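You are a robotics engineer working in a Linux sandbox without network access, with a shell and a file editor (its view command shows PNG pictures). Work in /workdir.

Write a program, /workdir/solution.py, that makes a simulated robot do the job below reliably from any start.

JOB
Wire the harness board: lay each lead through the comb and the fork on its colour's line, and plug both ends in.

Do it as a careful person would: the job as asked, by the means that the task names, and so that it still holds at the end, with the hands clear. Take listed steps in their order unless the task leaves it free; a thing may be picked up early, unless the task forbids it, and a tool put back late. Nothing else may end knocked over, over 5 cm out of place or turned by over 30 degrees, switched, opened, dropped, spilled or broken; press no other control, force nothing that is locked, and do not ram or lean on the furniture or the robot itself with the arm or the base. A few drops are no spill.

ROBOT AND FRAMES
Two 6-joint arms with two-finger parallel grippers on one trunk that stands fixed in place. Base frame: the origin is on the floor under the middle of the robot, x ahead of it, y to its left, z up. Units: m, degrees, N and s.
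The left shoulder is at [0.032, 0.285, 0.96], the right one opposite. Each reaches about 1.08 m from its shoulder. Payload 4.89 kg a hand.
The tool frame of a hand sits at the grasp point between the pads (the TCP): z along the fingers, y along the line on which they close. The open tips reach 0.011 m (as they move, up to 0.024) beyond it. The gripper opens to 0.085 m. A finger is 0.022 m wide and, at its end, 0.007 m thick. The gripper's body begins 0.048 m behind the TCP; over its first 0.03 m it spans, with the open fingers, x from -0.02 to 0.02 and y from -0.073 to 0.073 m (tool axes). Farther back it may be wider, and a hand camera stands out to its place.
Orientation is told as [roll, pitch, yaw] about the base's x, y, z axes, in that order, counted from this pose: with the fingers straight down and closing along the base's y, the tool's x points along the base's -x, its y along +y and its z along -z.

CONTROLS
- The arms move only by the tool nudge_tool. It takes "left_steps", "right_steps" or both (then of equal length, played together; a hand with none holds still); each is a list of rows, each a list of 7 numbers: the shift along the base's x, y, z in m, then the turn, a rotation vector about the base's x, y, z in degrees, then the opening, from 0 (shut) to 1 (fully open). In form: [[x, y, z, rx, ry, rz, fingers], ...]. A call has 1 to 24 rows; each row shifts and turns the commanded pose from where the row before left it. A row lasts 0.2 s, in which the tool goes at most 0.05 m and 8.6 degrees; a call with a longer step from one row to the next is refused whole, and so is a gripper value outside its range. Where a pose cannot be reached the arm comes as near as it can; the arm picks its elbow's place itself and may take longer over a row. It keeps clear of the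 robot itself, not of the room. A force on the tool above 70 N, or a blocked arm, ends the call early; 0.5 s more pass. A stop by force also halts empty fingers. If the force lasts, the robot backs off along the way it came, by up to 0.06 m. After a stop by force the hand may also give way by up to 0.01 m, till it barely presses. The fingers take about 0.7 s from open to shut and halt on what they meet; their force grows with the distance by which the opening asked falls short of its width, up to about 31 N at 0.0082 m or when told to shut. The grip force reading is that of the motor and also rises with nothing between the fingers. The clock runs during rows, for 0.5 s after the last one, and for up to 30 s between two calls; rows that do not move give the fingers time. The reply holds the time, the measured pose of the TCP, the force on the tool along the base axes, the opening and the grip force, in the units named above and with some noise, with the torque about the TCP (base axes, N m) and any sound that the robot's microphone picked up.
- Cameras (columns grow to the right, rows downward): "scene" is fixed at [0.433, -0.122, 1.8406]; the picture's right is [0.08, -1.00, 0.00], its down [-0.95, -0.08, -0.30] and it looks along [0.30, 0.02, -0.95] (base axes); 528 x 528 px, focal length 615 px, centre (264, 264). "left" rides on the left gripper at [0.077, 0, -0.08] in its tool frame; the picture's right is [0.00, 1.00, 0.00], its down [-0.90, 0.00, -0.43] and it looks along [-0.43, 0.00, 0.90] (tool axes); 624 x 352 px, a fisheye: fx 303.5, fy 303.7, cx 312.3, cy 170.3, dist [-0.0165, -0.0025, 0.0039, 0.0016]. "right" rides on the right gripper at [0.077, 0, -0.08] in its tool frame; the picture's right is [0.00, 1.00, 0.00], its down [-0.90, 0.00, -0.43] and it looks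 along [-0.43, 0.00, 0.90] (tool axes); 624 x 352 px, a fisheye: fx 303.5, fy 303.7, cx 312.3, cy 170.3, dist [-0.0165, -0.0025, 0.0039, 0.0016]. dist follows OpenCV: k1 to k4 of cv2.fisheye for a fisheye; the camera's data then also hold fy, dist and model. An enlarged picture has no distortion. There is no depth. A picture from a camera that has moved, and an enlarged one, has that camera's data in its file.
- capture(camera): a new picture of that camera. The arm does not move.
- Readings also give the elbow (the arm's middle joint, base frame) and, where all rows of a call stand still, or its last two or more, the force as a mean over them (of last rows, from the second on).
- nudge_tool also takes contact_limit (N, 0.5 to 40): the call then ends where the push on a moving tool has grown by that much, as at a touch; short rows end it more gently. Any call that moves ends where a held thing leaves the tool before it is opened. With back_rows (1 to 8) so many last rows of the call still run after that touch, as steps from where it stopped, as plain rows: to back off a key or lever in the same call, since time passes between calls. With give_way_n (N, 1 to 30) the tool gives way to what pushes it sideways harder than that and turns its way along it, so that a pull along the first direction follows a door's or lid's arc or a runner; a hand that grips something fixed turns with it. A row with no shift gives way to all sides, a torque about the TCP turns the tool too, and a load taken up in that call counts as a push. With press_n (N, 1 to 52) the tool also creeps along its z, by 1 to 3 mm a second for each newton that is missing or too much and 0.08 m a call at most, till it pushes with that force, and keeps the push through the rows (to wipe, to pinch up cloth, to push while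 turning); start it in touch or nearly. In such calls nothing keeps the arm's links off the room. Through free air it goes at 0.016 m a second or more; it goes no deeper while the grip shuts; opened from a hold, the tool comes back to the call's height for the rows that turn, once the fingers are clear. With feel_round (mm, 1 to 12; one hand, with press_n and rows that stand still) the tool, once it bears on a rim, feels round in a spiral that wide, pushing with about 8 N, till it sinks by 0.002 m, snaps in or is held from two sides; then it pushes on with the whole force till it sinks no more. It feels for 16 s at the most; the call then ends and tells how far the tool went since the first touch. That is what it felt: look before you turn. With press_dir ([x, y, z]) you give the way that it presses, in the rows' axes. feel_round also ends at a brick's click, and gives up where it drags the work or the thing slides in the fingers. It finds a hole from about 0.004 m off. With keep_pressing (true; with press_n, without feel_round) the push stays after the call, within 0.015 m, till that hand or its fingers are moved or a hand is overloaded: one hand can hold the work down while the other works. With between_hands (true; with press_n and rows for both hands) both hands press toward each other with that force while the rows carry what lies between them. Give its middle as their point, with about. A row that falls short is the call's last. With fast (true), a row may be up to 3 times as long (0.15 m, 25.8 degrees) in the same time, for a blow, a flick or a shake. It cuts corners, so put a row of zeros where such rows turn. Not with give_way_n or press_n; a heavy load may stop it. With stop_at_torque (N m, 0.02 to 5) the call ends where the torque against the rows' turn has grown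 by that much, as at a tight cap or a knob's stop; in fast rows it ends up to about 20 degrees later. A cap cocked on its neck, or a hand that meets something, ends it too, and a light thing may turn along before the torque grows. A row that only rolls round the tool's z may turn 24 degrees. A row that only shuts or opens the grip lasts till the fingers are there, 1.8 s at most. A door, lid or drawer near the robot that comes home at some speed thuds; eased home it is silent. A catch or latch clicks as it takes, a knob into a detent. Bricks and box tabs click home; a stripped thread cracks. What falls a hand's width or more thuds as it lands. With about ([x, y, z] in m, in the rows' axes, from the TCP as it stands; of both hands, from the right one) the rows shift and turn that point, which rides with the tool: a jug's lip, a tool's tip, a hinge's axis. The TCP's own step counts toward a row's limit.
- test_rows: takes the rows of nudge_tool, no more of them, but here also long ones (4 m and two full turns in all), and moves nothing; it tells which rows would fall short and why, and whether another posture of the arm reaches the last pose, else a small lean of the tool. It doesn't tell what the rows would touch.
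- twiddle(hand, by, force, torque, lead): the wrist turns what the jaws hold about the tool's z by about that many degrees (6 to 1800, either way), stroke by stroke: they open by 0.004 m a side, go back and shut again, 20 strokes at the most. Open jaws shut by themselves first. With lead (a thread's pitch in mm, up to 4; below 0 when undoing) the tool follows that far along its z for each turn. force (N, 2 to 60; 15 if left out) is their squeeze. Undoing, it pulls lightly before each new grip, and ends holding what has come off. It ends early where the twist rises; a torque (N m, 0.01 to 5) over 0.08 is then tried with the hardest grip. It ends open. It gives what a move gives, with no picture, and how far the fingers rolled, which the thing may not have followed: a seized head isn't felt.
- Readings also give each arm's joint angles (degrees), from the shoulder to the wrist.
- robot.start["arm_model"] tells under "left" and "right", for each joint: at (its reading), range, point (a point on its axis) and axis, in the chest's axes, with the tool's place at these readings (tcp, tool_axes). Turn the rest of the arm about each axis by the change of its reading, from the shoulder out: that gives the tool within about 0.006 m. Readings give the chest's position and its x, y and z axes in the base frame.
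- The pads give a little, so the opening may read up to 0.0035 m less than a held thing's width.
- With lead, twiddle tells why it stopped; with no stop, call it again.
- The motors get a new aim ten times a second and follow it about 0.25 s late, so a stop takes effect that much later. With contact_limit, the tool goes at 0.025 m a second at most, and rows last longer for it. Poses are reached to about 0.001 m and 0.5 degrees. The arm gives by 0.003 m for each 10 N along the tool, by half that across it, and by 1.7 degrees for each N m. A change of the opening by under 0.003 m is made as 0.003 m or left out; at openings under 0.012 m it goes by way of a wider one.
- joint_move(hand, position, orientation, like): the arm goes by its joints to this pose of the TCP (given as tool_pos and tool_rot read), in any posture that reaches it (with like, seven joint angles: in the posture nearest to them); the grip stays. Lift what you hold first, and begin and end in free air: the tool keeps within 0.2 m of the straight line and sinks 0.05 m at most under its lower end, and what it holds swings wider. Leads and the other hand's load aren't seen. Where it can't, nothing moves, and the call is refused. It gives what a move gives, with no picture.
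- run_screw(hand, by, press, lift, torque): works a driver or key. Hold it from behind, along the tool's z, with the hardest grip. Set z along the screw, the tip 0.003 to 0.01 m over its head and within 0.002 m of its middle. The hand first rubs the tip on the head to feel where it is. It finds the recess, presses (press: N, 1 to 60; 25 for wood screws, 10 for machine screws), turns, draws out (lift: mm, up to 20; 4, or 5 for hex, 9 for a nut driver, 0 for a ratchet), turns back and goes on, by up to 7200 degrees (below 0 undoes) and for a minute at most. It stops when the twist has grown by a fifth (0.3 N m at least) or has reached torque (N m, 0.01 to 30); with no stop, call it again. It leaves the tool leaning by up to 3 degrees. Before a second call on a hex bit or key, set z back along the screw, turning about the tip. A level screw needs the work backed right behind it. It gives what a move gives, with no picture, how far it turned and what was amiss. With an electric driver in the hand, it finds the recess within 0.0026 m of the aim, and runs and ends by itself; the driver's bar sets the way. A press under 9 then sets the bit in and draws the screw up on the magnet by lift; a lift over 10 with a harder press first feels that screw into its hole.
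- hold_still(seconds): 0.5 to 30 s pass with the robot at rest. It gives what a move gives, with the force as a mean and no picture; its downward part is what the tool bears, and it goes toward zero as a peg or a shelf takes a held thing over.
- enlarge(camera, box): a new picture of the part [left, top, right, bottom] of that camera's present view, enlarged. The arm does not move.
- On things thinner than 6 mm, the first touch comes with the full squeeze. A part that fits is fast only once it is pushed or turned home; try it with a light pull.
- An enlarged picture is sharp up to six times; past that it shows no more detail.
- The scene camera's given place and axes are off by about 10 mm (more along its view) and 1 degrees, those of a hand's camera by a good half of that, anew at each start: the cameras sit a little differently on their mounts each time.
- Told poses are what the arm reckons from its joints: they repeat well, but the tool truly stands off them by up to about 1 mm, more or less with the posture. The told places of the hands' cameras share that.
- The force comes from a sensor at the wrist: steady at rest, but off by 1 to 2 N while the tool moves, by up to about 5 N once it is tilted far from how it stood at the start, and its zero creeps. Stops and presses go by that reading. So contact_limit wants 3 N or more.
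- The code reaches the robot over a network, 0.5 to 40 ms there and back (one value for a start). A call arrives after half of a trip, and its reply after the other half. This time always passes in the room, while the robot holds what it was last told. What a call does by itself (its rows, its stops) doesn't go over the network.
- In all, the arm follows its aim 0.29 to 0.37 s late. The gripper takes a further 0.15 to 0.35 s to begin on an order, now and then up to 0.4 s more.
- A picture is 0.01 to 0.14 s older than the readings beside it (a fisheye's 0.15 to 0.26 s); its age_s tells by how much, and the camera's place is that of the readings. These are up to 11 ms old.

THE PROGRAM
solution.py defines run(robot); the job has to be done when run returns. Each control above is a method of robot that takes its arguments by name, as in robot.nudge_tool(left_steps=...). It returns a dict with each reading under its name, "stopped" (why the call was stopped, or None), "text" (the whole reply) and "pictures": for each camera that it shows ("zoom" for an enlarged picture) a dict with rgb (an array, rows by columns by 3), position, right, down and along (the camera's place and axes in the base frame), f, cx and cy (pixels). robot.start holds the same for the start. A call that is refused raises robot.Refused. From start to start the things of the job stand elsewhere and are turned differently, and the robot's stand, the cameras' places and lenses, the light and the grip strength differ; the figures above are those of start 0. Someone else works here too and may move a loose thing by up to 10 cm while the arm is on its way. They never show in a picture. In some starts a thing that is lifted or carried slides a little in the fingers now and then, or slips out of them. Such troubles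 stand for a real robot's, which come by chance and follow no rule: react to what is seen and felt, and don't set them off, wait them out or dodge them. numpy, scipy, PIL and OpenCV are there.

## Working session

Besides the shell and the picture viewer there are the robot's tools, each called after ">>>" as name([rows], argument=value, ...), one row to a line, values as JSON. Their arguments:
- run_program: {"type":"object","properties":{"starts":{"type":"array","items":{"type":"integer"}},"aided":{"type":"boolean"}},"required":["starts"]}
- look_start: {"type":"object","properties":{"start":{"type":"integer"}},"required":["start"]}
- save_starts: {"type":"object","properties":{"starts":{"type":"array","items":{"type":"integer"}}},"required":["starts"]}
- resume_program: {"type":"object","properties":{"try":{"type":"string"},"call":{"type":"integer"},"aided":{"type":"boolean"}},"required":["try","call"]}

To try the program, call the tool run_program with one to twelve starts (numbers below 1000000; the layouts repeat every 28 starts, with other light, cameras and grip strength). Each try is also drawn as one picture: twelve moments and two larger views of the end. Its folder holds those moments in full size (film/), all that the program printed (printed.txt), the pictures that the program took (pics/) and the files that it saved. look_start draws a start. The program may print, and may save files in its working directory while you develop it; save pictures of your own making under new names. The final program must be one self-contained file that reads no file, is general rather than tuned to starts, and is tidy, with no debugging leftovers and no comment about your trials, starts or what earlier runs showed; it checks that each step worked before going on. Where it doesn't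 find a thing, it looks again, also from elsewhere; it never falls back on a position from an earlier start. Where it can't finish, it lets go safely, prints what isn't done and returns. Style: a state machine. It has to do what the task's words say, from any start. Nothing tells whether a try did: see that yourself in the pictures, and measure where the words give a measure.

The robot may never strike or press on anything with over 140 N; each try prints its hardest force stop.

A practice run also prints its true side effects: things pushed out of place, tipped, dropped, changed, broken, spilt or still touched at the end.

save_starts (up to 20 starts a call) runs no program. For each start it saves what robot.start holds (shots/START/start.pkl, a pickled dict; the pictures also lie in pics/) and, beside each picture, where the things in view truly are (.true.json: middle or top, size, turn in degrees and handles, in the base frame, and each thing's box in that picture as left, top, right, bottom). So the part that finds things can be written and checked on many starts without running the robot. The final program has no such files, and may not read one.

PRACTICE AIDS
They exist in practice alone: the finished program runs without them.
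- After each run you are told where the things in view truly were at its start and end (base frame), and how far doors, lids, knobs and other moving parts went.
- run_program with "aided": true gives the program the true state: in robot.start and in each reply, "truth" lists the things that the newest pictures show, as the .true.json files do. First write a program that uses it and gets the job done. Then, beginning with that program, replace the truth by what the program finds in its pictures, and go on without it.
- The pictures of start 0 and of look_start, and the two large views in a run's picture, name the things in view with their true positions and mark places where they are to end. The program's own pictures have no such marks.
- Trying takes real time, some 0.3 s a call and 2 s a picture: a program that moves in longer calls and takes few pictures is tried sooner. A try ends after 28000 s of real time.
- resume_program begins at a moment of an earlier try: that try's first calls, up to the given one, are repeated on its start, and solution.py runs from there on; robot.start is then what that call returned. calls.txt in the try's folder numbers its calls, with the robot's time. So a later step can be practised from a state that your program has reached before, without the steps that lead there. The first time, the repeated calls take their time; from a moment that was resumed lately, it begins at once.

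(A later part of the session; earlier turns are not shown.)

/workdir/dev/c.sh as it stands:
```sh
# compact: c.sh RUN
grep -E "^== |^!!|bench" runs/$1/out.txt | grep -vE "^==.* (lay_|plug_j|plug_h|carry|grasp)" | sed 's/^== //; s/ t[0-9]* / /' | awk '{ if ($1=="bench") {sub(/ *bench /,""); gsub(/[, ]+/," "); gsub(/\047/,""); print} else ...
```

View /workdir/view/a.png

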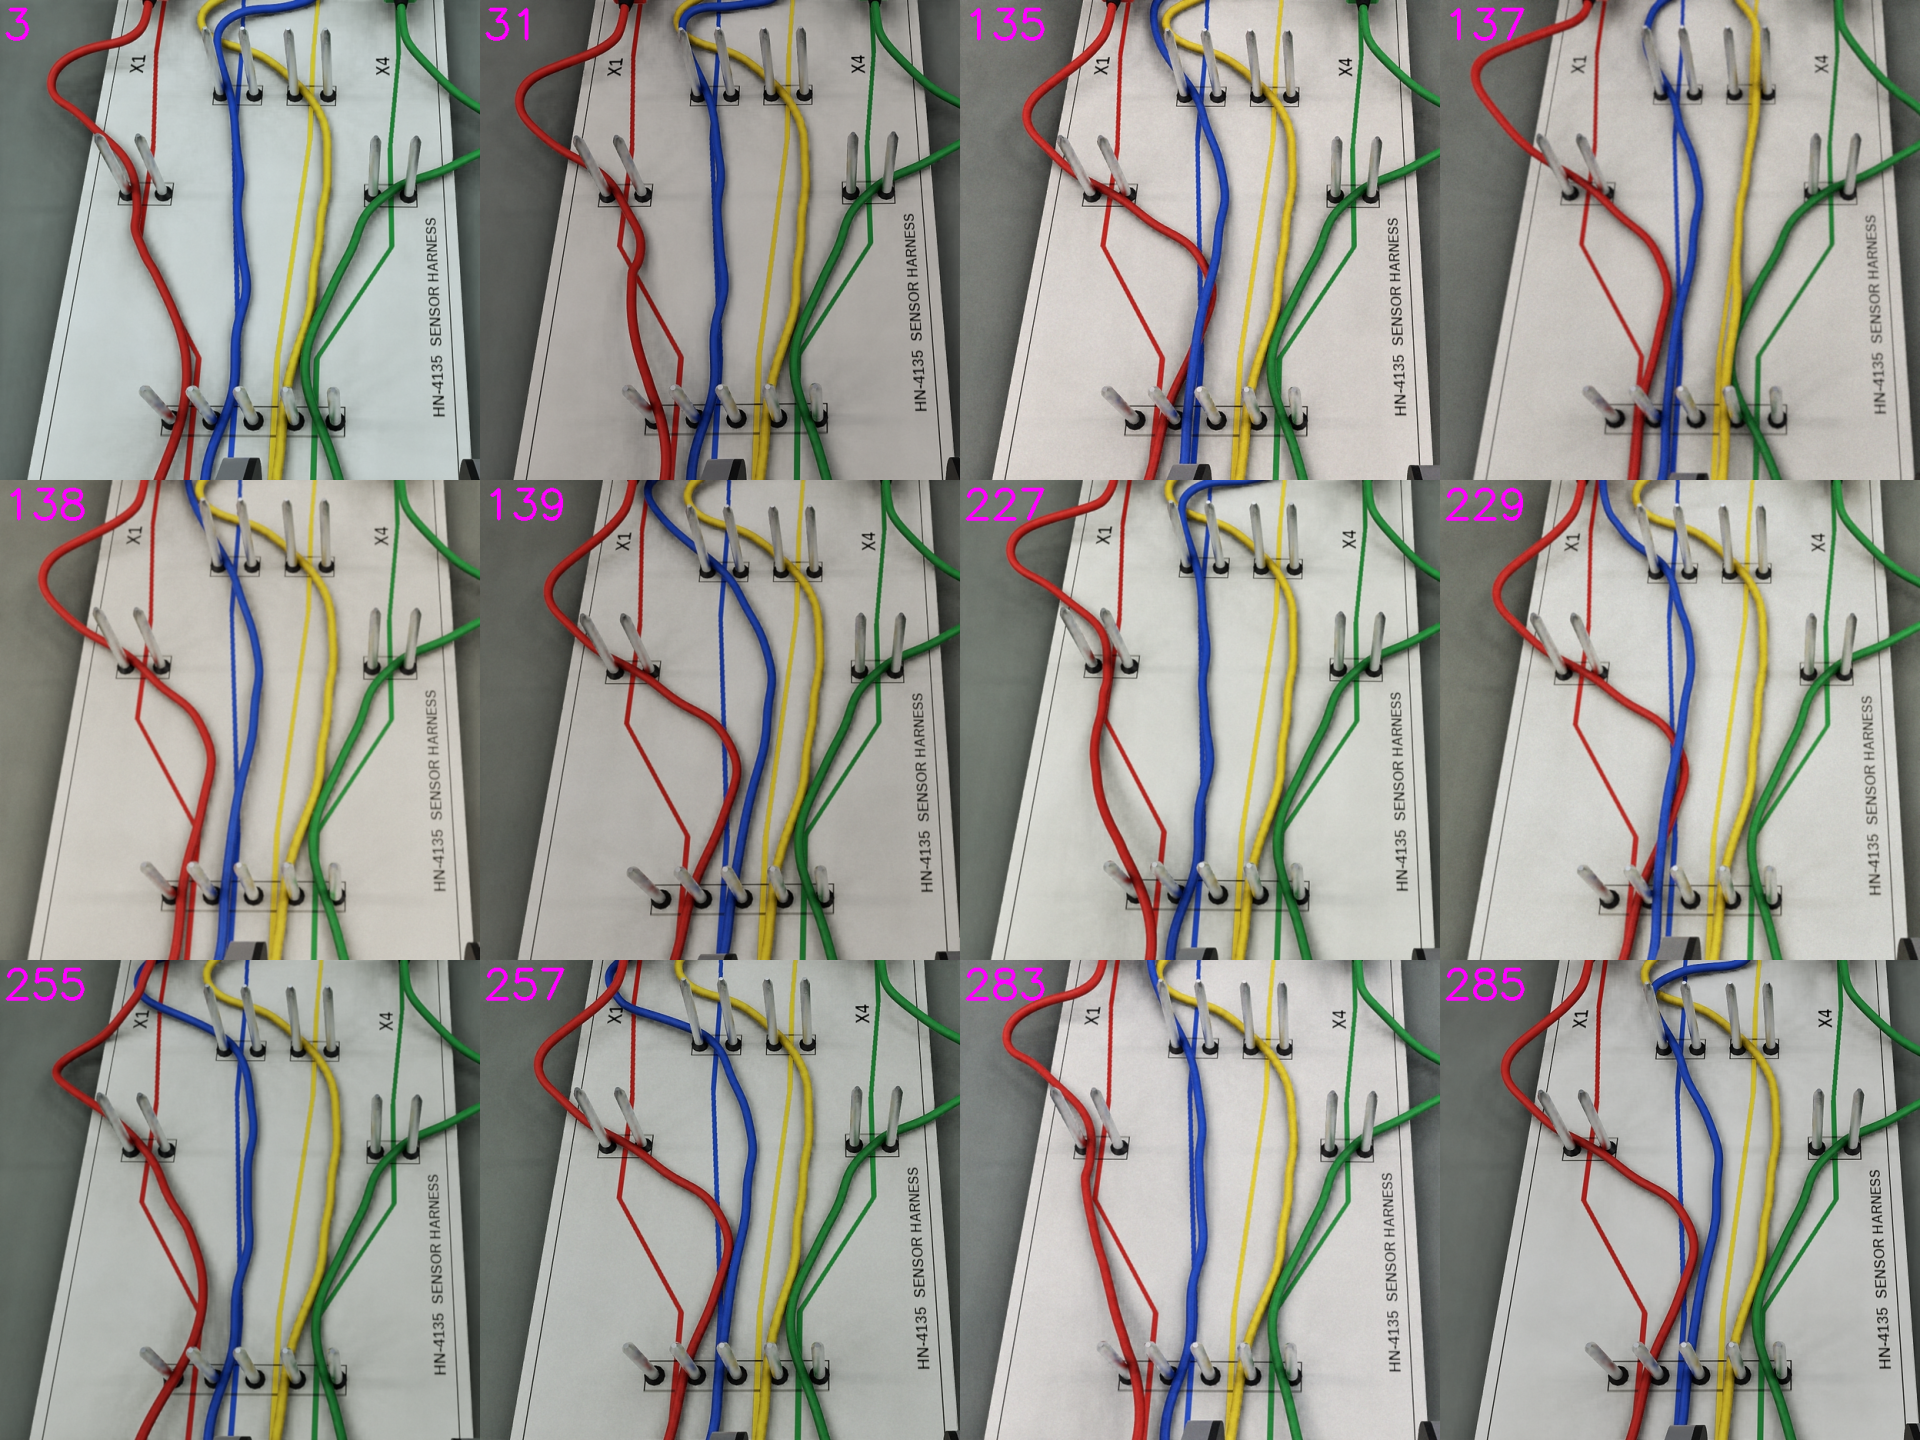

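```bash
cd /workdir; bash dev/c.sh 059_start227 600 | head -60; awk '/== n4[6-9][0-9]|== n5/{p=1} p' runs/059_start227/out.txt | cut -c1-220 | head -150
```

```text
n0 find_board | n2 calibrate | n14 survey | {red: ([[254 286 81] [151 -182 -87]] 0.0) blue: ([[180 264 84] [188 -292 -108]] 1.0) yellow: ([[125 249 93] [145 -315 -87]] 0.0) green: ([[-105 172 90] [-115 -318 -90]] 0.0)} chart [228. 11. 0.5] [red]
n24 look green| n27 relocate green| n34 look green| n79 survey green| {red: ([[254 286 81] [151 -182 -87]] 0.0) blue: ([[180 264 84] [188 -292 -108]] 1.0) yellow: ([[125 250 93] [145 -315 -87]] 0.0)} chart [228. 11. 0.5] [red]
n89 look yellow| n92 relocate yellow| n99 look yellow| n102 survey yellow| {red: ([[254 286 81] [151 -181 -87]] 0.6) blue: ([[180 264 84] [188 -292 -108]] 1.6) yellow: ([[83 224 93] [146 -332 -87]] 0.0)} chart [228. 11. 0.5] [red]
n112 look yellow| n154 survey yellow| {red: ([[254 286 81] [151 -182 -87]] 0.0) blue: ([[180 264 84] [188 -292 -108]] 1.0)} chart [228. 11. 0.5] [red]
n164 look blue| n166 fetch blue| n184 survey blue| {red: ([[254 286 81] [139 -163 -78]] 0.6) blue: ([[-125 102 90] [-28 -438 -84]] 0.0)} chart [228. 10.5 0.5] [red]
n194 look blue| n238 survey blue| {red: ([[254 286 81] [139 -163 -78]] 0.0)} chart [228. 10.5 0.5] [red]
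n248 look red| n250 unsnag red| n257 survey red| {red: ([[128 290 96] [137 -182 -75]] 0.0)} chart [183.5 18.5 15.5] [red]
n267 look red| n269 unsnag red| n269 slide_chart red| n274 survey red| {red: ([[121 145 96] [137 -321 -72]] 0.0)} chart [ 209. -118.5 28.9] [red]
n284 look red| n286 unsnag red| n286 draw_out red| !! red: the right hand fell short| n291 recover red| n294 survey red| {red: ([[114 148 105] [136 -324 -78]] 0.0)} chart [ 208.5 -116.5 28.5] [red]
n304 look red| n306 unsnag red| n306 draw_out red| !! red: the cord has not come out of the chart's foot| n345 recover red| n345 survey red| {red: ([[128 436 84] [124 -41 -81]] 0.0)} chart [ 181. -127. 19.8] []
n355 look red| n357 unsnag red| n357 draw_out red| n374 survey red| {red: ([[108 17 -87]] 0.0)} chart [ 181. -127. 19.8] []
{red: ([[128 496 84] [108 17 -87]] 0.0)} chart [ 182. -122. 19.1] []
n397 slide_chart | n402 survey | {red: ([[108 17 -87]] 0.0)} chart [198.5 6.5 10.6] []
{red: ([[128 495 84] [108 18 -87]] 0.0)} chart [197.5 2.5 10.6] []
n425 slide_chart | n429 survey | {red: ([[108 17 -87]] 0.0)} chart [221.5 7. 6.2] []
{red: ([[128 496 84] [108 18 -87]] 0.0)} chart [219. 2.5 6.7] []
n452 look red| n455 relocate red| n462 look red| n464 survey red| {red: ([[101 326 99] [-89 41 -108]] 0.0)} chart [220.5 7. 6.4] []
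n474 look red| n477 relocate red| n484 look red| !! red: the cord has come out of a slot| n547 unplug red| n581 survey red| {} chart [220.5 7. 6.4] []
n591 inspect | !! All four leads are wired.| 
== n52 t68 lay_comb green
     best_plug_fit n53 [ -0.2   2.5 -18.8  -0.2  -0.1   0.2] share 1.00
       mv n54 l [-43.9 145.7 149.8] err [ 0.  -0.2  0.8] F [-0.8  0.2 -0.2] gap 26.9 r [  29.3 -168.8  247.2] err [0.4 0.4 0.4] F [ 0.8 -0.2 -0.5] gap 17.9
     cord_offset n55 ch3 y75 -3.4
       mv n56 l [-43.8 146.  148.7] err [ 0.1  0.1 -0.3] F [-1.1  0.4 -0.2] gap 26.9 r [  49.8 -208.2   86.9] err [-0.3  0.4 -0.3] F [ 0.7 -0.   0.2] gap 17.9
     cord_offset n57 ch3 y75 -3.8
== n57 t73 lay_fork green
       mv n58 l [-29.6  63.4 148.2] err [ 0.1  0.1 -0.8] F [-1.4 -0.3 -1. ] gap 26.9 r [-106.2 -194.4  166.4] err [-0.5 -0.5  0.4] F [ 1.1 -0.7 -0.2] gap 17.9
     cord_offset n59 ch3 y-45 3.0
       mv n60 l [-29.8  63.3 149.4] err [-0.1  0.   0.4] F [-1.8  0.2 -0.7] gap 26.9 r [-120.2 -189.7  164.9] err [ 0.2 -0.3  0.1] F [ 0.8 -0.4  0.3] gap 17.9
     cord_offset n61 ch3 y-45 -3.3
       mv n62 l [-29.6  63.3 149.3] err [0.1 0.  0.3] F [-1.5  0.2 -0.9] gap 26.9 r [-124.9 -203.4   69.8] err [-0.2  0.1 -0.3] F [ 0.5 -1.2  0.2] gap 17.9
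     cord_offset n63 ch3 y-45 0.9
== n63 t79 lay_slack green
       mv n64 l [-55.   15.6 103.5] err [ 0.2  0.3 -0.9] F [0.  0.1 0.3] gap 0.0
     n65 stopped in row 17 (left hand): the force on the tool changed by as much as was asked; the  | None
       mv n65 l [-55.7 -12.9  27.5] err [-0.4  0.9  3. ] F [-0.7  0.9  0.3] gap 0.0
       mv n67 r [ -67.6 -150.3   38.2] err [ 0.7  0.  -0.6] F [-0.4  0.   0.2] gap 17.9
== n67 t94 plug_holder green
     best_plug_fit n68 [ -0.3   1.7 -18.8  -0.1  -0.1   0.1] share 0.93
       mv n69 r [ -69.2 -161.2   39.2] err [-0.7  0.1  0.7] F [-0.8 -0.2  0.1] gap 17.9
     n70 stopped in row 14 (right hand): the force on the tool changed by as much as was asked; the | snap
       mv n70 r [ -68.3 -174.8   39. ] err [ 0.2 13.5  0.5] F [-0.6  2.7  1.7] gap 17.9
       mv n71 r [ -68.  -174.    38.5] err [ 0.5 -2.2  0. ] F [-1.  -3.8  1.8] gap 17.9
       mv n72 r [ -68.  -174.    38.5] err [ 0.5 -0.4  0. ] F [-0.8  0.   1.8] gap 17.9
       mv n73 r [ -68.1 -174.2   37.3] err [-0.1 -0.2 -1.2] F [ 0.3 -0.2 -0.4] gap 26.9
       mv n74 r [ -68.9 -174.    84.6] err [-0.7 -0.  -0.4] F [-0.  -0.2 -0.4] gap 26.9
       mv n75 l [-55.6  -4.2  84.2] err [ 0.2 -0.4 -0.8] F [-0.8  0.5 -0.3] gap 0.0
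       mv n76 l [  0.6 147.5 148.9] err [ 0.1 -0.4 -0.1] F [-1.5 -0.4 -0.9] gap 0.0
       mv n78 l [-90.  148.1 149.5] err [-0.5  0.2  0.5] F [-1.   0.1 -0.2] gap 0.0
     cord_offset n77 ch3 y75 -4.1
     cord_offset n79 ch3 y75 -3.5
     cord_offset n77 ch3 y75 -3.7
     cord_offset n79 ch3 y75 -3.2
     cord_offset n77 ch3 y-45 -2.7
     cord_offset n79 ch3 y-45 -3.6
     cord_offset n77 ch3 y-45 -2.2
     cord_offset n79 ch3 y-45 -2.1
== n79 t109 survey green
       mv n80 l [-446.2  549.1  297.4] err [ 0.7 -0.6 -0.4] F [0.  0.7 0.1] gap 40.2 r [-448.8 -449.8  298.4] err [0.2 0.5 0.6] F [-0.   0.  -0.1] gap 40.2
   bench {'red': ([[254, 286, 81], [151, -182, -87]], 0.0), 'blue': ([[180, 264, 84], [188, -292, -108]], 1.0), 'yellow': ([[125, 250, 93], [145, -315, -87]], 0.0)} chart [228.   11.    0.5] ['red']
== n89 t113 look yellow
       mv n90 l [118.4 250.5  80.3] err [-0.9 -0.4  0.5] F [-0.3  1.1 -0.2] gap 25.0 r [ 141.4 -314.7   79.6] err [-0.3  0.2 -0.3] F [-0.1 -0.6 -0.1] gap 25.0
     best_plug_fit n91 [125.  249.   -4.3  -0.7   1.2   2.1] share 0.99
     best_plug_fit n92 [ 144.  -313.3   -4.7    0.6    1.4 -177.9] share 0.90
== n92 t118 relocate yellow
       mv n93 l [125.4 257.8  34. ] err [-0.2  0.1  0.3] F [0.2 0.4 0.6] gap 25.0
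       mv n94 l [125.5 256.1  15.1] err [ 0.2  0.6 -0.7] F [-0.3  0.8  0.4] gap 25.0
       mv n95 l [125.5 256.2  15.2] err [0.  0.1 0.1] F [-0.6  0.9  0.9] gap 17.9
       mv n96 l [ 81.7 232.1  44.9] err [ 0.  -0.2 -0.2] F [0.  0.9 0. ] gap 17.9
       mv n97 l [ 81.2 229.7  27.9] err [-0.5 -0.8  0.2] F [-0.3  1.1  0. ] gap 17.9
       mv n98 l [ 81.8 230.5  27.7] err [ 0.6  0.8 -0.2] F [ 0.4  0.9 -0.2] gap 42.1
       mv n99 l [ 81.1 233.   84.7] err [-0.5 -0.3 -0.3] F [-0.6  0.9 -0.3] gap 42.1
== n99 t134 look yellow
       mv n101 r [ 141.7 -312.5   79.7] err [ 0.6  1.  -0.5] F [-0.4 -0.3  0.2] gap 25.0 l [ 81.3 221.4  94.3] err [-0.2 -1.2  1. ] F [ 0.   1.  -0.3] gap 25.0
     best_plug_fit n102 [ 144.9 -330.2   -4.2    0.     1.5 -177.1] share 0.92
== n102 t140 survey yellow
       mv n103 l [-447.5  549.5  297.8] err [-0.6 -0.2 -0. ] F [0.  0.2 0.1] gap 40.2 r [-450.  -450.3  296.4] err [-1.   0.  -1.4] F [ 0.2 -0.2 -0. ] gap 40.2
   bench {'red': ([[254, 286, 81], [151, -181, -87]], 0.6), 'blue': ([[180, 264, 84], [188, -292, -108]], 1.6), 'yellow': ([[83, 224, 93], [146, -332, -87]], 0.0)} chart [228.   11.    0.5] ['red']
== n112 t144 look yellow
       mv n113 l [ 83. 224.  91.] err [ 0.1 -0.1 -0.3] F [-0.3  1.1 -0.4] gap 25.0 r [ 142.4 -334.1   81.2] err [-0.2 -1.5  1.3] F [-0.6  0.2 -0.2] gap 25.0
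     best_plug_fit n114 [ 82.2 224.1   7.9  -0.7  -0.5   4.8] share 0.93
     best_plug_fit n115 [ 144.7 -330.4   -4.6    0.2    1.4 -177. ] share 0.90
== n115 t150 grasp yellow
       mv n116 l [ 82.5 220.2  41.9] err [-0.1  0.1  0.3] F [-0.7  1.1  0.4] gap 25.0 r [ 144.8 -326.1   28.8] err [ 0.3  0.3 -0.4] F [ 0.1 -0.  -0.5] gap 25.0
       mv n117 l [ 82.3 220.   25.8] err [-0.3 -0.1  0.2] F [0.3 0.8 0.7] gap 25.0 r [ 144.7 -326.    13.1] err [ 0.2  0.4 -0.1] F [-0.4 -0.1  0. ] gap 25.0
       mv n118 l [ 82.2 220.   26. ] err [-0.1  0.   0.2] F [0.1 1.1 0.8] gap 17.9 r [ 144.7 -325.9   13.2] err [0.  0.1 0.1] F [-0.1 -0.6  0.1] gap 17.9
       mv n119 l [ 82.5 219.8  69.9] err [ 0.3 -0.2 -1.1] F [-0.1  0.6 -0.4] gap 17.9 r [ 144.5 -326.4   58. ] err [-0.2 -0.5 -0.2] F [ 0.3 -0.2 -0.5] gap 17.9
== n119 t157 carry yellow
     best_plug_fit n120 [ -0.6   4.4 -18.6  -0.7   0.1   0.1] share 1.00
     best_plug_fit n121 [ -0.3   4.8 -17.9   0.    0.1  -0.2] share 1.00
       mv n122 l [ 15.6 216.6 149.3] err [0.1 0.5 0.8] F [0.1 0.8 0.3] gap 17.9 r [  78.1 -322.4  148.2] err [-0.4  0.4  0.3] F [-0.1  0.3 -0.8] gap 17.9
       mv n123 l [-19.6 212.5  37.8] err [-0.1  0.1 -0.7] F [0.  0.7 0.3] gap 17.9 r [  14.2 -238.6  323. ] err [ 1.2  0.5 -0.5] F [ 0.3 -1.3 -1. ] gap 17.9
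== n123 t167 plug_junction yellow
     best_plug_fit n124 [ -0.6   3.9 -18.3  -0.9   0.1   0.2] share 1.00
       mv n125 l [-19.1 223.4  39. ] err [ 0.4 -0.1  0.4] F [-0.4 -0.1  0.9] gap 17.9 r [  13.3 -227.4  323.1] err [-0.9  0.2  0.1] F [ 0.5 -1.  -0.4] gap 17.9
     n126 stopped in row 14 (left hand): the force on the tool changed by as much as was asked; the  | snap
       mv n126 l [-19.8 236.9  39. ] err [ -0.3 -13.6   0.4] F [-0.8 -1.2  0.4] gap 17.9 r [  15.3 -201.8  323.1] err [ 1.2 -1.2  0.1] F [ 0.9 -0.8 -1.1] gap 17.9
       mv n127 l [-19.3 236.3  38.3] err [ 0.2  2.4 -0.3] F [-1.   5.1  0.4] gap 17.9 r [  13.7 -217.7  323.1] err [-0.5 -0.5  0.1] F [ 0.7 -0.  -1.1] gap 17.9
       mv n128 l [-19.3 236.4  38.3] err [ 0.2  0.7 -0.3] F [-0.1  1.   0.3] gap 17.9 r [  14.  -216.3  322.9] err [-0.2 -0.9 -0.1] F [ 1.1 -0.4 -0.7] gap 17.9
       mv n129 l [-19.3 236.3  38.4] err [-0.  -0.1  0.1] F [-0.4  0.7  0.3] gap 26.9
       mv n130 l [-18.8 235.8  85.3] err [0.5 0.2 0.3] F [0.5 1.2 0.2] gap 26.9
== n130 t176 lay_comb yellow
     best_plug_fit n131 [  0.    5.1 -18.3   0.    0.   -0.2] share 0.91
       mv n132 l [-14.9 147.9 149.4] err [-0.1  0.2  0.4] F [-1.2  0.1 -0.7] gap 26.9 r [  14.1 -226.3  302.1] err [-0.1  0.7  0.4] F [ 1.  -0.  -0.6] gap 17.9
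     cord_offset n133 ch2 y75 -0.9
       mv n134 l [-15.4 147.3 148.7] err [-0.6 -0.4 -0.3] F [-1.   0.5 -0.4] gap 26.9 r [  21.9 -283.2  122.7] err [-0.5  0.7  0.2] F [ 0.4 -0.2 -0.3] gap 17.9
     cord_offset n135 ch2 y75 0.5
== n135 t182 lay_fork yellow
       mv n136 l [-13.7   3.9 148.6] err [-0.6  0.8 -0.4] F [-0.9 -0.2  0.1] gap 26.9 r [ -29.6 -274.5  178.1] err [ 0.2 -0.4  0.3] F [ 1.1 -0.9 -0.5] gap 17.9
     cord_offset n137 ch2 y-110 -2.3
       mv n138 l [-12.    2.5 148.7] err [ 1.1 -0.6 -0.3] F [-1.7 -0.1 -0.6] gap 26.9 r [ -27.4 -288.9   86.4] err [-0.3 -0.3 -0.2] F [ 1.  -1.  -0.2] gap 17.9
     cord_offset n139 ch2 y-110 -3.4
== n139 t186 lay_slack yellow
       mv n140 l [-18.9 -47.9 104.9] err [-0.3  0.4  0.5] F [-0.8  0.8  0. ] gap 0.0
     n141 stopped in row 18 (left hand): the force on the tool changed by as much as was asked; the  | None
       mv n141 l [-18.9 -75.5  27.8] err [-0.3  1.9  3.3] F [-0.4  0.3  0.9] gap 0.0
       mv n142 r [ -23.3 -221.7   38.5] err [-0.3  0.5  0.2] F [ 0.1 -0.6 -0.4] gap 17.9
== n142 t200 plug_holder yellow
     best_plug_fit n143 [ -0.2   4.7 -17.9  -0.1  -0.1  -0.1] share 0.91
       mv n144 r [ -23.1 -233.6   37.7] err [0.4 0.1 0.2] F [ 0.3 -0.5 -0.1] gap 17.9
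     n145 stopped in row 14 (right hand): the force on the tool changed by as much as was asked; the | snap
       mv n145 r [ -23.4 -246.9   38.3] err [ 0.1 13.8  0.8] F [-0.6  2.1  0.6] gap 17.9
       mv n146 r [ -23.5 -246.5   37.6] err [ 0.  -2.6  0.1] F [-0.7 -3.2  1.9] gap 17.9
       mv n147 r [ -23.5 -246.5   37.7] err [ 0.  -0.8  0.2] F [-0.8  0.3  2.1] gap 17.9
       mv n148 r [ -23.4 -246.5   36.7] err [ 0.1 -0.  -1. ] F [-0.  -0.1  0.2] gap 26.9
       mv n149 r [ -23.5 -246.6   84.8] err [-0.  -0.4 -0.2] F [-0.4  0.2 -0.3] gap 26.9
       mv n150 l [-19.  -67.4  84.7] err [ 0.  -0.5 -0.3] F [-0.6  0.6 -0.3] gap 0.0
       mv n151 l [ 30.9 148.8 148.2] err [ 0.4  0.9 -0.8] F [-1.3  0.1 -0.1] gap 0.0
       mv n153 l [-59.6 147.7 149.5] err [-0.1 -0.1  0.5] F [-1.3 -0.2 -0.3] gap 0.0
     cord_offset n152 ch2 y75 -4.1
     cord_offset n154 ch2 y75 -3.4
     cord_offset n152 ch2 y75 -3.8
     cord_offset n154 ch2 y75 -3.6
     cord_offset n152 ch2 y-110 2.4
     cord_offset n154 ch2 y-110 2.3
     cord_offset n152 ch2 y-110 2.3
     cord_offset n154 ch2 y-110 2.2
== n154 t215 survey yellow
       mv n155 l [-447.3  549.9  297.3] err [-0.4  0.2 -0.5] F [0.4 0.5 0.3] gap 40.2 r [-449.2 -449.4  297.8] err [-0.2  0.9  0. ] F [ 0.1 -0.6 -0.7] gap 40.2
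   bench {'red': ([[254, 286, 81], [151, -182, -87]], 0.0), 'blue': ([[180, 264, 84], [188, -292, -108]], 1.0)} chart [228.   11.    0.5] ['red']
== n164 t219 look blue
       mv n165 r [ 173.6 -293.4   79.2] err [ 0.6 -0.5  0.5] F [-0.1 -0.2 -0. ] gap 25.0
     best_plug_fit n166 [ 187.8 -291.6   -4.9    0.7   -0.8  162. ] share 1.00
== n166 t224 fetch blue
       mv n168 r [ 181.3 -313.7   26.5] err [ 0.  -0.8 -0.4] F [-1.8  0.4  0.4] gap 25.0
     n169 stopped in row 7 (right hand): the force on the tool changed by as much as was asked; the  | None
       mv n169 r [ 183.9 -303.8   13.7] err [-0.4 -0.8  1.6] F [-1.6  0.5  0.5] gap 25.0
       mv n170 r [ 184.  -303.8   13.9] err [ 0.1 -0.   0.2] F [-1.4  0.3  0.7] gap 17.9
== n170 t234 lay_out blue
       mv n171 l [-447.6  549.9  297.3] err [-0.7  0.2 -0.5] F [0.2 0.9 0.2] gap 40.2
       mv n172 r [ 181.2 -312.7   66.9] err [-0.1 -0.2 -0.2] F [-1.9  0.5 -0.4] gap 17.9
       mv n174 r [ 131.  -240.1  181.9] err [-0.4 -0.  -0.6] F [-0.2  0.7 -0.9] gap 17.9
       mv n175 r [-68.6  50.2 643.7] err [-0.5 -0.3 -1. ] F [ 0.1 -0.  -1.1] gap 17.9
       mv n177 r [ -54.  -351.8  636. ] err [-1.9 -0.4  0.5] F [ 1.3 -0.4 -1.3] gap 17.9
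       mv n180 r [-139.   125.8   37.3] err [1.  0.2 1.7] F [ 0.9 -1.3  0.1] gap 17.9
       mv n181 r [-140.4  125.4   31.9] err [-0.4 -0.2  0.3] F [ 0.9 -1.1 -0.2] gap 17.9
       mv n182 r [-134.5  116.8   17.4] err [ 0.6  0.2 -0.4] F [ 1.  -0.6 -0.4] gap 17.9
       mv n183 r [-134.2  117.1   18.2] err [0.3 0.3 0.8] F [ 2.1 -0.6  1.8] gap 25.7
       mv n184 r [-142.4  130.7   85.2] err [-0.5 -0.4  0.2] F [ 1.2 -0.3 -0.5] gap 26.1
== n184 t298 survey blue
       mv n185 l [-446.8  550.   298.2] err [0.1 0.3 0.4] F [-0.2  1.2  0.8] gap 40.2 r [-448.6 -449.   296.8] err [ 0.4  1.3 -1. ] F [ 0.4 -0.2 -0.9] gap 40.2
   bench {'red': ([[254, 286, 81], [139, -163, -78]], 0.6), 'blue': ([[-125, 102, 90], [-28, -438, -84]], 0.0)} chart [228.   10.5   0.5] ['red']
== n194 t302 look blue
       mv n195 l [-125.7  101.9   79.6] err [-0.8 -0.5 -0.4] F [-0.4  0.3  0.8] gap 25.0 r [ -29.7 -438.9   79.9] err [-1.6 -0.8 -0.1] F [ 0.2 -0.4 -0.2] gap 25.0
     best_plug_fit n196 [-125.8  101.8    0.5  -20.1    0.9   -3.7] share 0.97
     best_plug_fit n197 [ -29.6 -435.7   -4.1   -0.6    2.6 -173.7] share 0.90
== n197 t307 grasp blue
       mv n198 l [-125.   109.9   33.6] err [0.3 0.3 0.1] F [-1.2  0.5  0.7] gap 25.0 r [ -29.3 -431.5   30.1] err [0.7 0.2 0.4] F [ 0.1 -0.6 -0.3] gap 25.0
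       mv n199 l [-125.6  103.8   18.4] err [ 0.  -0.3 -0.1] F [-0.8  1.   0.3] gap 25.0 r [ -29.4 -431.7   13.9] err [ 0.6 -0.   0.2] F [ 0.4  0.2 -0.1] gap 25.0
```

```bash
cd /workdir; awk '/^== n484/{p=1} p' runs/059_start227/out.txt | cut -c1-200 | head -150
```

```text
== n484 t757 look red
       mv n486 r [-89.2  43.8  93.4] err [0.7 1.3 0.9] F [-0.4 -0.7 -0.3] gap 25.0 l [118.1 333.6  80.3] err [-0.3  0.3 -0.9] F [-0.5  1.3  0.3] gap 25.0
     best_plug_fit n487 [-93.4  42.2   7.5 -11.1  -2.4 156. ] share 0.98
     best_plug_fit n488 [117.8 333.4  -4.1  -1.   -0.2   0.8] share 0.92
== n488 t763 grasp red
       mv n489 r [-92.2  45.1  41.1] err [-0.4 -0.8 -0.2] F [-0.6 -0.9 -0. ] gap 25.0 l [117.8 330.   29.9] err [-0.   0.6  0.2] F [-0.4  0.5  1.2] gap 25.0
       mv n490 r [-91.3  46.1  25.5] err [0.5 0.2 0.2] F [-0.1 -0.7 -0. ] gap 25.0 l [117.9 328.7  13.4] err [ 0.1 -0.7 -0.3] F [-0.8  1.3  0. ] gap 25.0
       mv n491 r [-91.4  46.2  25.7] err [-0.1  0.1  0.2] F [-0.3 -0.6  0.6] gap 17.9 l [118.1 328.7  13.9] err [ 0.2 -0.   0.5] F [0.  1.  0.5] gap 17.9
       mv n492 r [-91.6  46.   70.4] err [-0.2 -0.2 -0.3] F [-0.3 -0.1 -0.7] gap 17.9 l [118.  328.8  58.5] err [-0.1  0.1 -0.4] F [-0.4  0.8 -0.6] gap 17.9
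== n492 t770 carry red
     best_plug_fit n493 [ -0.2   4.7 -18.1  -0.1   0.    0.1] share 1.00
     best_plug_fit n494 [ -0.    4.2 -17.8  -2.1   0.2  -0.1] share 1.00
       mv n495 l [180.4 368.8 208.5] err [-0.3  0.3 -0.4] F [-0.9  0.4 -0.3] gap 17.9 r [-108.9    5.5  206.1] err [ 0.4 -0.3 -0.2] F [-0.2  0.  -0.1] gap 17.9
       mv n496 l [ 60.4 212.2  38. ] err [ 0.2 -0.1 -0. ] F [-0.6  0.4  0.9] gap 17.9 r [ -26.9 -181.2  264.9] err [-0.4  0.4 -0. ] F [ 1.2 -0.7 -0.8] gap 17.9
== n496 t784 plug_junction red
     best_plug_fit n497 [ -0.5   4.5 -18.3  -0.1  -0.    0.2] share 1.00
       mv n498 l [ 60.1 222.7  38.5] err [-0.6 -0.2  0.3] F [-0.7 -0.1  0.3] gap 17.9 r [ -26.9 -170.1  264.9] err [0.  0.1 0. ] F [ 0.7 -0.7 -1.4] gap 17.9
     n499 stopped in row 14 (left hand): the force on the tool changed by as much as was asked; the  | snap
       mv n499 l [ 60.2 236.4  38.7] err [ -0.5 -13.5   0.5] F [-0.9 -2.5 -0.4] gap 17.9 r [ -26.5 -144.4  265. ] err [ 0.4 -1.2  0.1] F [ 0.4 -1.3 -0.8] gap 17.9
       mv n500 l [ 60.7 235.8  38.2] err [ 0.   2.4 -0. ] F [-2.3  3.1  1. ] gap 17.9 r [ -26.9 -160.5  265.2] err [ 0.  -0.8  0.3] F [ 0.6 -0.4 -1.1] gap 17.9
       mv n501 l [ 60.7 235.9  38.2] err [ 0.   0.7 -0. ] F [-1.6  0.1  0.7] gap 17.9 r [ -26.9 -159.1  265.2] err [ 0.  -1.2  0.3] F [ 0.2 -0.7 -0.9] gap 17.9
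       mv n502 l [ 60.7 235.9  38.2] err [0. 0. 0.] F [-0.8  0.7  0.5] gap 26.9
       mv n503 l [ 61.4 235.3  84.4] err [ 0.5 -0.3 -0.6] F [-0.3  0.8 -0.1] gap 26.9
== n503 t793 lay_comb red
     best_plug_fit n504 [ -0.    4.4 -17.8  -2.2   0.1  -0.2] share 1.00
       mv n505 l [ 43.3 146.8 149.9] err [-0.6  0.9  0.9] F [-1.8 -0.2 -0.4] gap 26.9 r [ -29.4 -167.1  244.9] err [-0.7  0.3  0.2] F [ 1.1 -1.1 -0.6] gap 17.9
     cord_offset n506 ch0 y75 17.8
       mv n507 l [ 43.9 145.  148.4] err [ 0.  -0.9 -0.6] F [-2.3 -0.1  0. ] gap 26.9 r [ -72.9 -156.5  240.8] err [ 0.4 -0.1  0.3] F [ 1.1 -1.1 -0.8] gap 17.9
     cord_offset n508 ch0 y75 2.8
       mv n509 l [ 43.8 146.6 148.8] err [-0.1  0.7 -0.2] F [-1.3  0.3 -0.1] gap 26.9 r [ -95.9 -192.6   85.6] err [-0.3 -0.3  0.2] F [ 0.6 -0.9 -0.6] gap 17.9
     cord_offset n510 ch0 y75 7.7
== n510 t800 lay_fork red
       mv n511 l [ 30.6  62.9 148.7] err [ 0.8 -0.4 -0.3] F [-1.7  0.3 -0.3] gap 26.9 r [ 105.2 -192.1  163.7] err [ 0.1  0.1 -0.1] F [-0.2  0.1 -0.7] gap 17.9
     cord_offset n512 ch0 y-45 50.5
       mv n513 l [ 29.3  62.7 149.2] err [-0.5 -0.6  0.2] F [-2.1 -0.3 -0.7] gap 26.9 r [  65.  -200.   165.6] err [-1.   0.1 -0.3] F [ 1.2 -0.6 -0.8] gap 17.9
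     cord_offset n514 ch0 y-45 20.3
       mv n515 l [ 30.1  63.8 149.4] err [0.4 0.5 0.4] F [-1.8 -0.1 -0.4] gap 26.9 r [  25.2 -202.7  166.6] err [ 0.5 -0.1  0.1] F [ 0.9 -0.2 -0.6] gap 17.9
     cord_offset n516 ch0 y-45 -5.4
       mv n517 l [ 29.4  63.  148.3] err [-0.4 -0.3 -0.7] F [-1.2 -0.3 -0.3] gap 26.9 r [  47.8 -201.5  166.8] err [-0.2  0.4  0.4] F [ 1.  -0.7 -0.9] gap 17.9
     cord_offset n518 ch0 y-45 9.5
       mv n519 l [ 30.2  63.9 149.2] err [0.5 0.6 0.2] F [-1.9 -0.2  0. ] gap 26.9 r [  30.6 -202.7  166.4] err [ 0.5 -0.1 -0.1] F [ 0.5 -1.  -1.2] gap 17.9
     cord_offset n520 ch0 y-45 -1.2
       mv n521 l [ 29.5  62.9 148.8] err [-0.3 -0.4 -0.2] F [-1.8  0.1 -0.6] gap 26.9 r [  41.6 -202.5  166.4] err [-0.3 -0.2 -0. ] F [ 0.6 -0.9 -0.7] gap 17.9
     cord_offset n522 ch0 y-45 6.1
       mv n523 l [ 30.   63.5 149. ] err [0.3 0.2 0. ] F [-2.1 -0.1  0.1] gap 26.9 r [  34.3 -218.    69.7] err [ 0.6  0.  -0.1] F [ 0.9 -1.   0.1] gap 17.9
     cord_offset n524 ch0 y-45 5.8
== n524 t812 lay_slack red
       mv n525 l [ 56.3  14.9 105.1] err [ 1.  -0.4  0.7] F [-1.3  0.9  0.4] gap 0.0
       mv n526 l [ 53.9 -14.   24.2] err [-1.3 -0.2 -0.3] F [-1.1  0.3  0.5] gap 0.0
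       mv n528 r [  67.7 -148.    38.2] err [-0.3 -0.2  0.6] F [ 0.3 -1.1 -0. ] gap 17.9
== n528 t826 plug_holder red
     best_plug_fit n529 [ -0.1   4.3 -18.1  -2.2   0.1  -0.1] share 0.92
       mv n530 r [  67.2 -158.    37.6] err [-0.4  0.5  0.1] F [-0.  -0.8 -0.3] gap 17.9
     n531 stopped in row 14 (right hand): the force on the tool changed by as much as was asked; the | snap
       mv n531 r [  67.2 -171.9   38.2] err [-0.4 13.6  0.7] F [-0.7  2.6  1.9] gap 17.9
       mv n532 r [  67.6 -171.4   37.5] err [-0.  -2.5 -0. ] F [-0.4 -3.3  2.3] gap 17.9
       mv n533 r [  67.7 -171.3   37.4] err [ 0.1 -3.9 -0.1] F [-0.6 -6.2  2.3] gap 17.9
       mv n534 r [  67.6 -171.4   37.5] err [-0.  -0.7 -0. ] F [-0.3  0.5  2.4] gap 17.9
       mv n535 r [  67.8 -171.4   36.3] err [ 0.2 -0.  -1.2] F [ 0.3 -0.8 -0. ] gap 26.9
       mv n536 r [  68.4 -170.6   85. ] err [ 0.3 -0.3  0. ] F [ 0.3 -0.4 -0.7] gap 26.9
       mv n537 l [53.5 -5.5 84.5] err [-0.4 -0.  -0.5] F [-1.4  0.7 -0.3] gap 0.0
       mv n538 l [ 89.1 147.6 150.2] err [-0.4 -0.2  1.2] F [-1.9 -0.3 -0.4] gap 0.0
       mv n540 l [ -0.2 148.4 149.1] err [0.3 0.5 0.1] F [-1.8  0.1 -0.2] gap 0.0
     cord_offset n539 ch0 y75 None
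     cord_offset n541 ch0 y75 None
     cord_offset n539 ch0 y-45 2.5
     cord_offset n541 ch0 y-45 -1.0
     cord_offset n539 ch0 y-45 2.0
     cord_offset n541 ch0 y-45 2.7
       mv n542 l [ 44.8 147.6 148.5] err [ 0.3 -0.2 -0.5] F [-1.8 -0.5 -0.1] gap 0.0
     cord_offset n539 ch0 y75 None
     cord_offset n543 ch0 y75 None
     cord_offset n541 ch0 y75 None
     cord_offset n543 ch0 y75 None
       mv n544 l [134.  147.8 148.9] err [-0.5 -0.1 -0.1] F [-1.4 -0.2  0. ] gap 0.0
     cord_offset n539 ch0 y75 None
     cord_offset n545 ch0 y75 None
     cord_offset n541 ch0 y75 None
     cord_offset n545 ch0 y75 None
     cord_offset n543 ch0 y75 None
     cord_offset n545 ch0 y75 None
       mv n546 l [-45.4 147.  149.4] err [ 0.1 -0.9  0.4] F [-1.3 -0.3  0.1] gap 0.0
     cord_offset n539 ch0 y75 None
     cord_offset n547 ch0 y75 None
     cord_offset n541 ch0 y75 None
     cord_offset n547 ch0 y75 None
     cord_offset n543 ch0 y75 None
     cord_offset n547 ch0 y75 None
     cord_offset n545 ch0 y75 None
     cord_offset n547 ch0 y75 None
!! red: the cord has come out of a slot
== n547 t848 unplug red
       mv n548 r [  67.9 -173.    53.9] err [-0.1 -0.1  0.1] F [-0.  -0.1 -0.7] gap 24.2
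       mv n549 r [  67.8 -172.9   37.6] err [-0.2 -0.  -0.2] F [-0.2  0.1  0.2] gap 24.2
       mv n550 r [  67.6 -172.8   37.7] err [-0.2  0.1  0.1] F [-0.8  0.2  0.3] gap 17.9
     n551  | pop
       mv n551 r [  68.  -149.1   37.6] err [ 0.  -0.2 -0.2] F [ 0.3 -0.7 -0.2] gap 17.9
== n551 t856 lay_comb red
     best_plug_fit n552 [ -0.4   3.8 -17.8   0.6   0.1  -0. ] share 0.92
       mv n553 r [  67.7 -144.1   62.2] err [-0.4  0.  -0.4] F [-0.2 -0.2 -0.9] gap 17.9
       mv n554 l [ 43.6 145.8 149.1] err [-0.3 -0.1  0.1] F [-2.3  0.1 -0.4] gap 0.0 r [ -31.3 -179.5  220.3] err [0.6 0.1 0.6] F [ 0.9  0.2 -0.6] gap 17.9
     cord_offset n555 ch0 y75 11.3
       mv n556 l [ 43.7 145.8 149. ] err [-0.2 -0.1  0. ] F [-2.5 -0.1 -0.2] gap 0.0 r [ -66.5 -171.2  217. ] err [ 0.2 -0.3 -0.1] F [ 1.4 -0.6 -0.7] gap 17.9
     cord_offset n557 ch0 y75 0.2
       mv n558 l [ 43.8 145.9 149. ] err [-0.1 -0.   0. ] F [-2.5  0.  -0.1] gap 0.0 r [ -77.  -201.6   63.6] err [0.5 0.2 0.4] F [ 0.4 -0.4  0.2] gap 17.9
     cord_offset n559 ch0 y75 0.1
== n559 t864 lay_fork red
       mv n560 l [ 30.3  63.5 148.7] err [ 0.6  0.2 -0.3] F [-1.5  0.4  0.1] gap 0.0 r [ 105.8 -197.8  147.7] err [-0.3 -0.4 -0.2] F [ 0.8 -0.  -0.7] gap 17.9
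     cord_offset n561 ch0 y-45 -6.9
       mv n562 l [ 30.3  63.4 149.1] err [0.5 0.1 0.1] F [-2.1  0.5 -0.4] gap 0.0 r [ 128.4 -189.4  145.6] err [-1.   0.4 -0.4] F [ 0.9 -0.6 -0.5] gap 17.9
     cord_offset n563 ch0 y-45 1.9
       mv n564 l [ 30.1  63.1 149.2] err [ 0.3 -0.2  0.2] F [-1.5  0.4 -0.4] gap 0.0 r [ 138.  -199.5   55.5] err [ 0.9 -0.1  0.2] F [ 1.1 -0.2 -0.7] gap 17.9
     cord_offset n565 ch0 y-45 1.8
== n565 t871 lay_slack red
       mv n566 l [ 53.7  15.  104.8] err [-1.6 -0.3  0.4] F [-1.   0.4 -0.2] gap 0.0
     n567 stopped in row 18 (left hand): the force on the tool changed by as much as was asked; the  | None
       mv n567 l [ 55.9 -12.7  27.7] err [0.7 1.1 3.2] F [-1.1  0.8  1.9] gap 0.0
       mv n569 r [  67.3 -149.3   38.4] err [-0.3 -0.1  0.6] F [ 0.3 -0.4 -0.4] gap 17.9
== n569 t885 plug_holder red
     best_plug_fit n570 [ -0.3   4.  -18.    0.7  -0.    0.1] share 0.91
       mv n571 r [  67.3 -159.2   37.4] err [-0.1  0.3 -0.5] F [ 0.2 -0.4 -0.7] gap 17.9
     n572 stopped in row 14 (right hand): the force on the tool changed by as much as was asked; the | snap
       mv n572 r [  67.5 -173.3   38. ] err [ 0.1 13.2  0.1] F [ 0.1  1.8 -1. ] gap 17.9
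       mv n573 r [  67.7 -172.8   37.5] err [ 0.3 -2.5 -0.4] F [ 0.4 -3.1 -0.1] gap 17.9
       mv n574 r [  67.7 -172.9   37.6] err [ 0.3 -0.8 -0.3] F [ 0.7 -0.2 -0.2] gap 17.9
       mv n575 r [  67.7 -172.8   37.6] err [0.  0.1 0. ] F [0.2 0.1 0. ] gap 26.9
       mv n576 r [  67.6 -172.9   85.1] err [-0.2 -0.   0.1] F [ 0.8 -0.2 -1.3] gap 26.9
       mv n577 l [56.  -3.8 85.1] err [0.2 0.2 0.1] F [-1.2  1.   0.6] gap 0.0
       mv n578 l [ 90.5 147.7 148.5] err [ 1.  -0.1 -0.5] F [-1.8 -0.1 -0.6] gap 0.0
       mv n580 l [ -1.3 147.9 148.6] err [-0.8  0.1 -0.4] F [-1.9 -0.1 -0.6] gap 0.0
     cord_offset n579 ch0 y75 -2.3
     cord_offset n581 ch0 y75 1.8
     cord_offset n579 ch0 y75 1.8
     cord_offset n581 ch0 y75 3.3
     cord_offset n579 ch0 y-45 0.5
     cord_offset n581 ch0 y-45 0.3
     cord_offset n579 ch0 y-45 0.4
     cord_offset n581 ch0 y-45 0.3
== n581 t901 survey red
       mv n582 l [-446.7  548.7  298.6] err [ 0.2 -1.   0.8] F [-0.3  0.3  0.4] gap 40.2 r [-448.6 -450.3  297.7] err [ 0.4 -0.  -0.1] F [ 0.2 -0.1 -0.6] gap 40.2
   bench {} chart [220.5   7.    6.4] []
== n591 t905 inspect 
       mv n592 l [ 43.8 148.  148.5] err [-1.2  0.2 -0.5] F [-2.5  0.1 -0.4] gap 40.2
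       mv n594 l [-44.8 147.7 149.2] err [ 0.2 -0.2  0.2] F [-1.5  0.4  0. ] gap 40.2
     cord_offset n593 ch3 y75 0.2
     cord_offset n595 ch3 y75 -3.7
     cord_offset n593 ch3 y75 -6.6
     cord_offset n595 ch3 y75 -3.6
     cord_offset n593 ch3 y-45 -2.2
     cord_offset n595 ch3 y-45 -3.1
```

```bash
cd /workdir; ls runs/059_start227; ls runs/059_start227/film; cat runs/059_start227/printed.txt
```

```text
calls.txt
film
film.png
log
out.txt
pics
printed.txt
solution.py
00_0s.png
01_38s.png
02_63s.png
03_104s.png
04_164s.png
05_206s.png
06_307s.png
07_384s.png
08_532s.png
09_742s.png
10_825s.png
11_915s.png
red: the right hand fell short
red: the cord has not come out of the chart's foot
red: the cord has come out of a slot
All four leads are wired.
```

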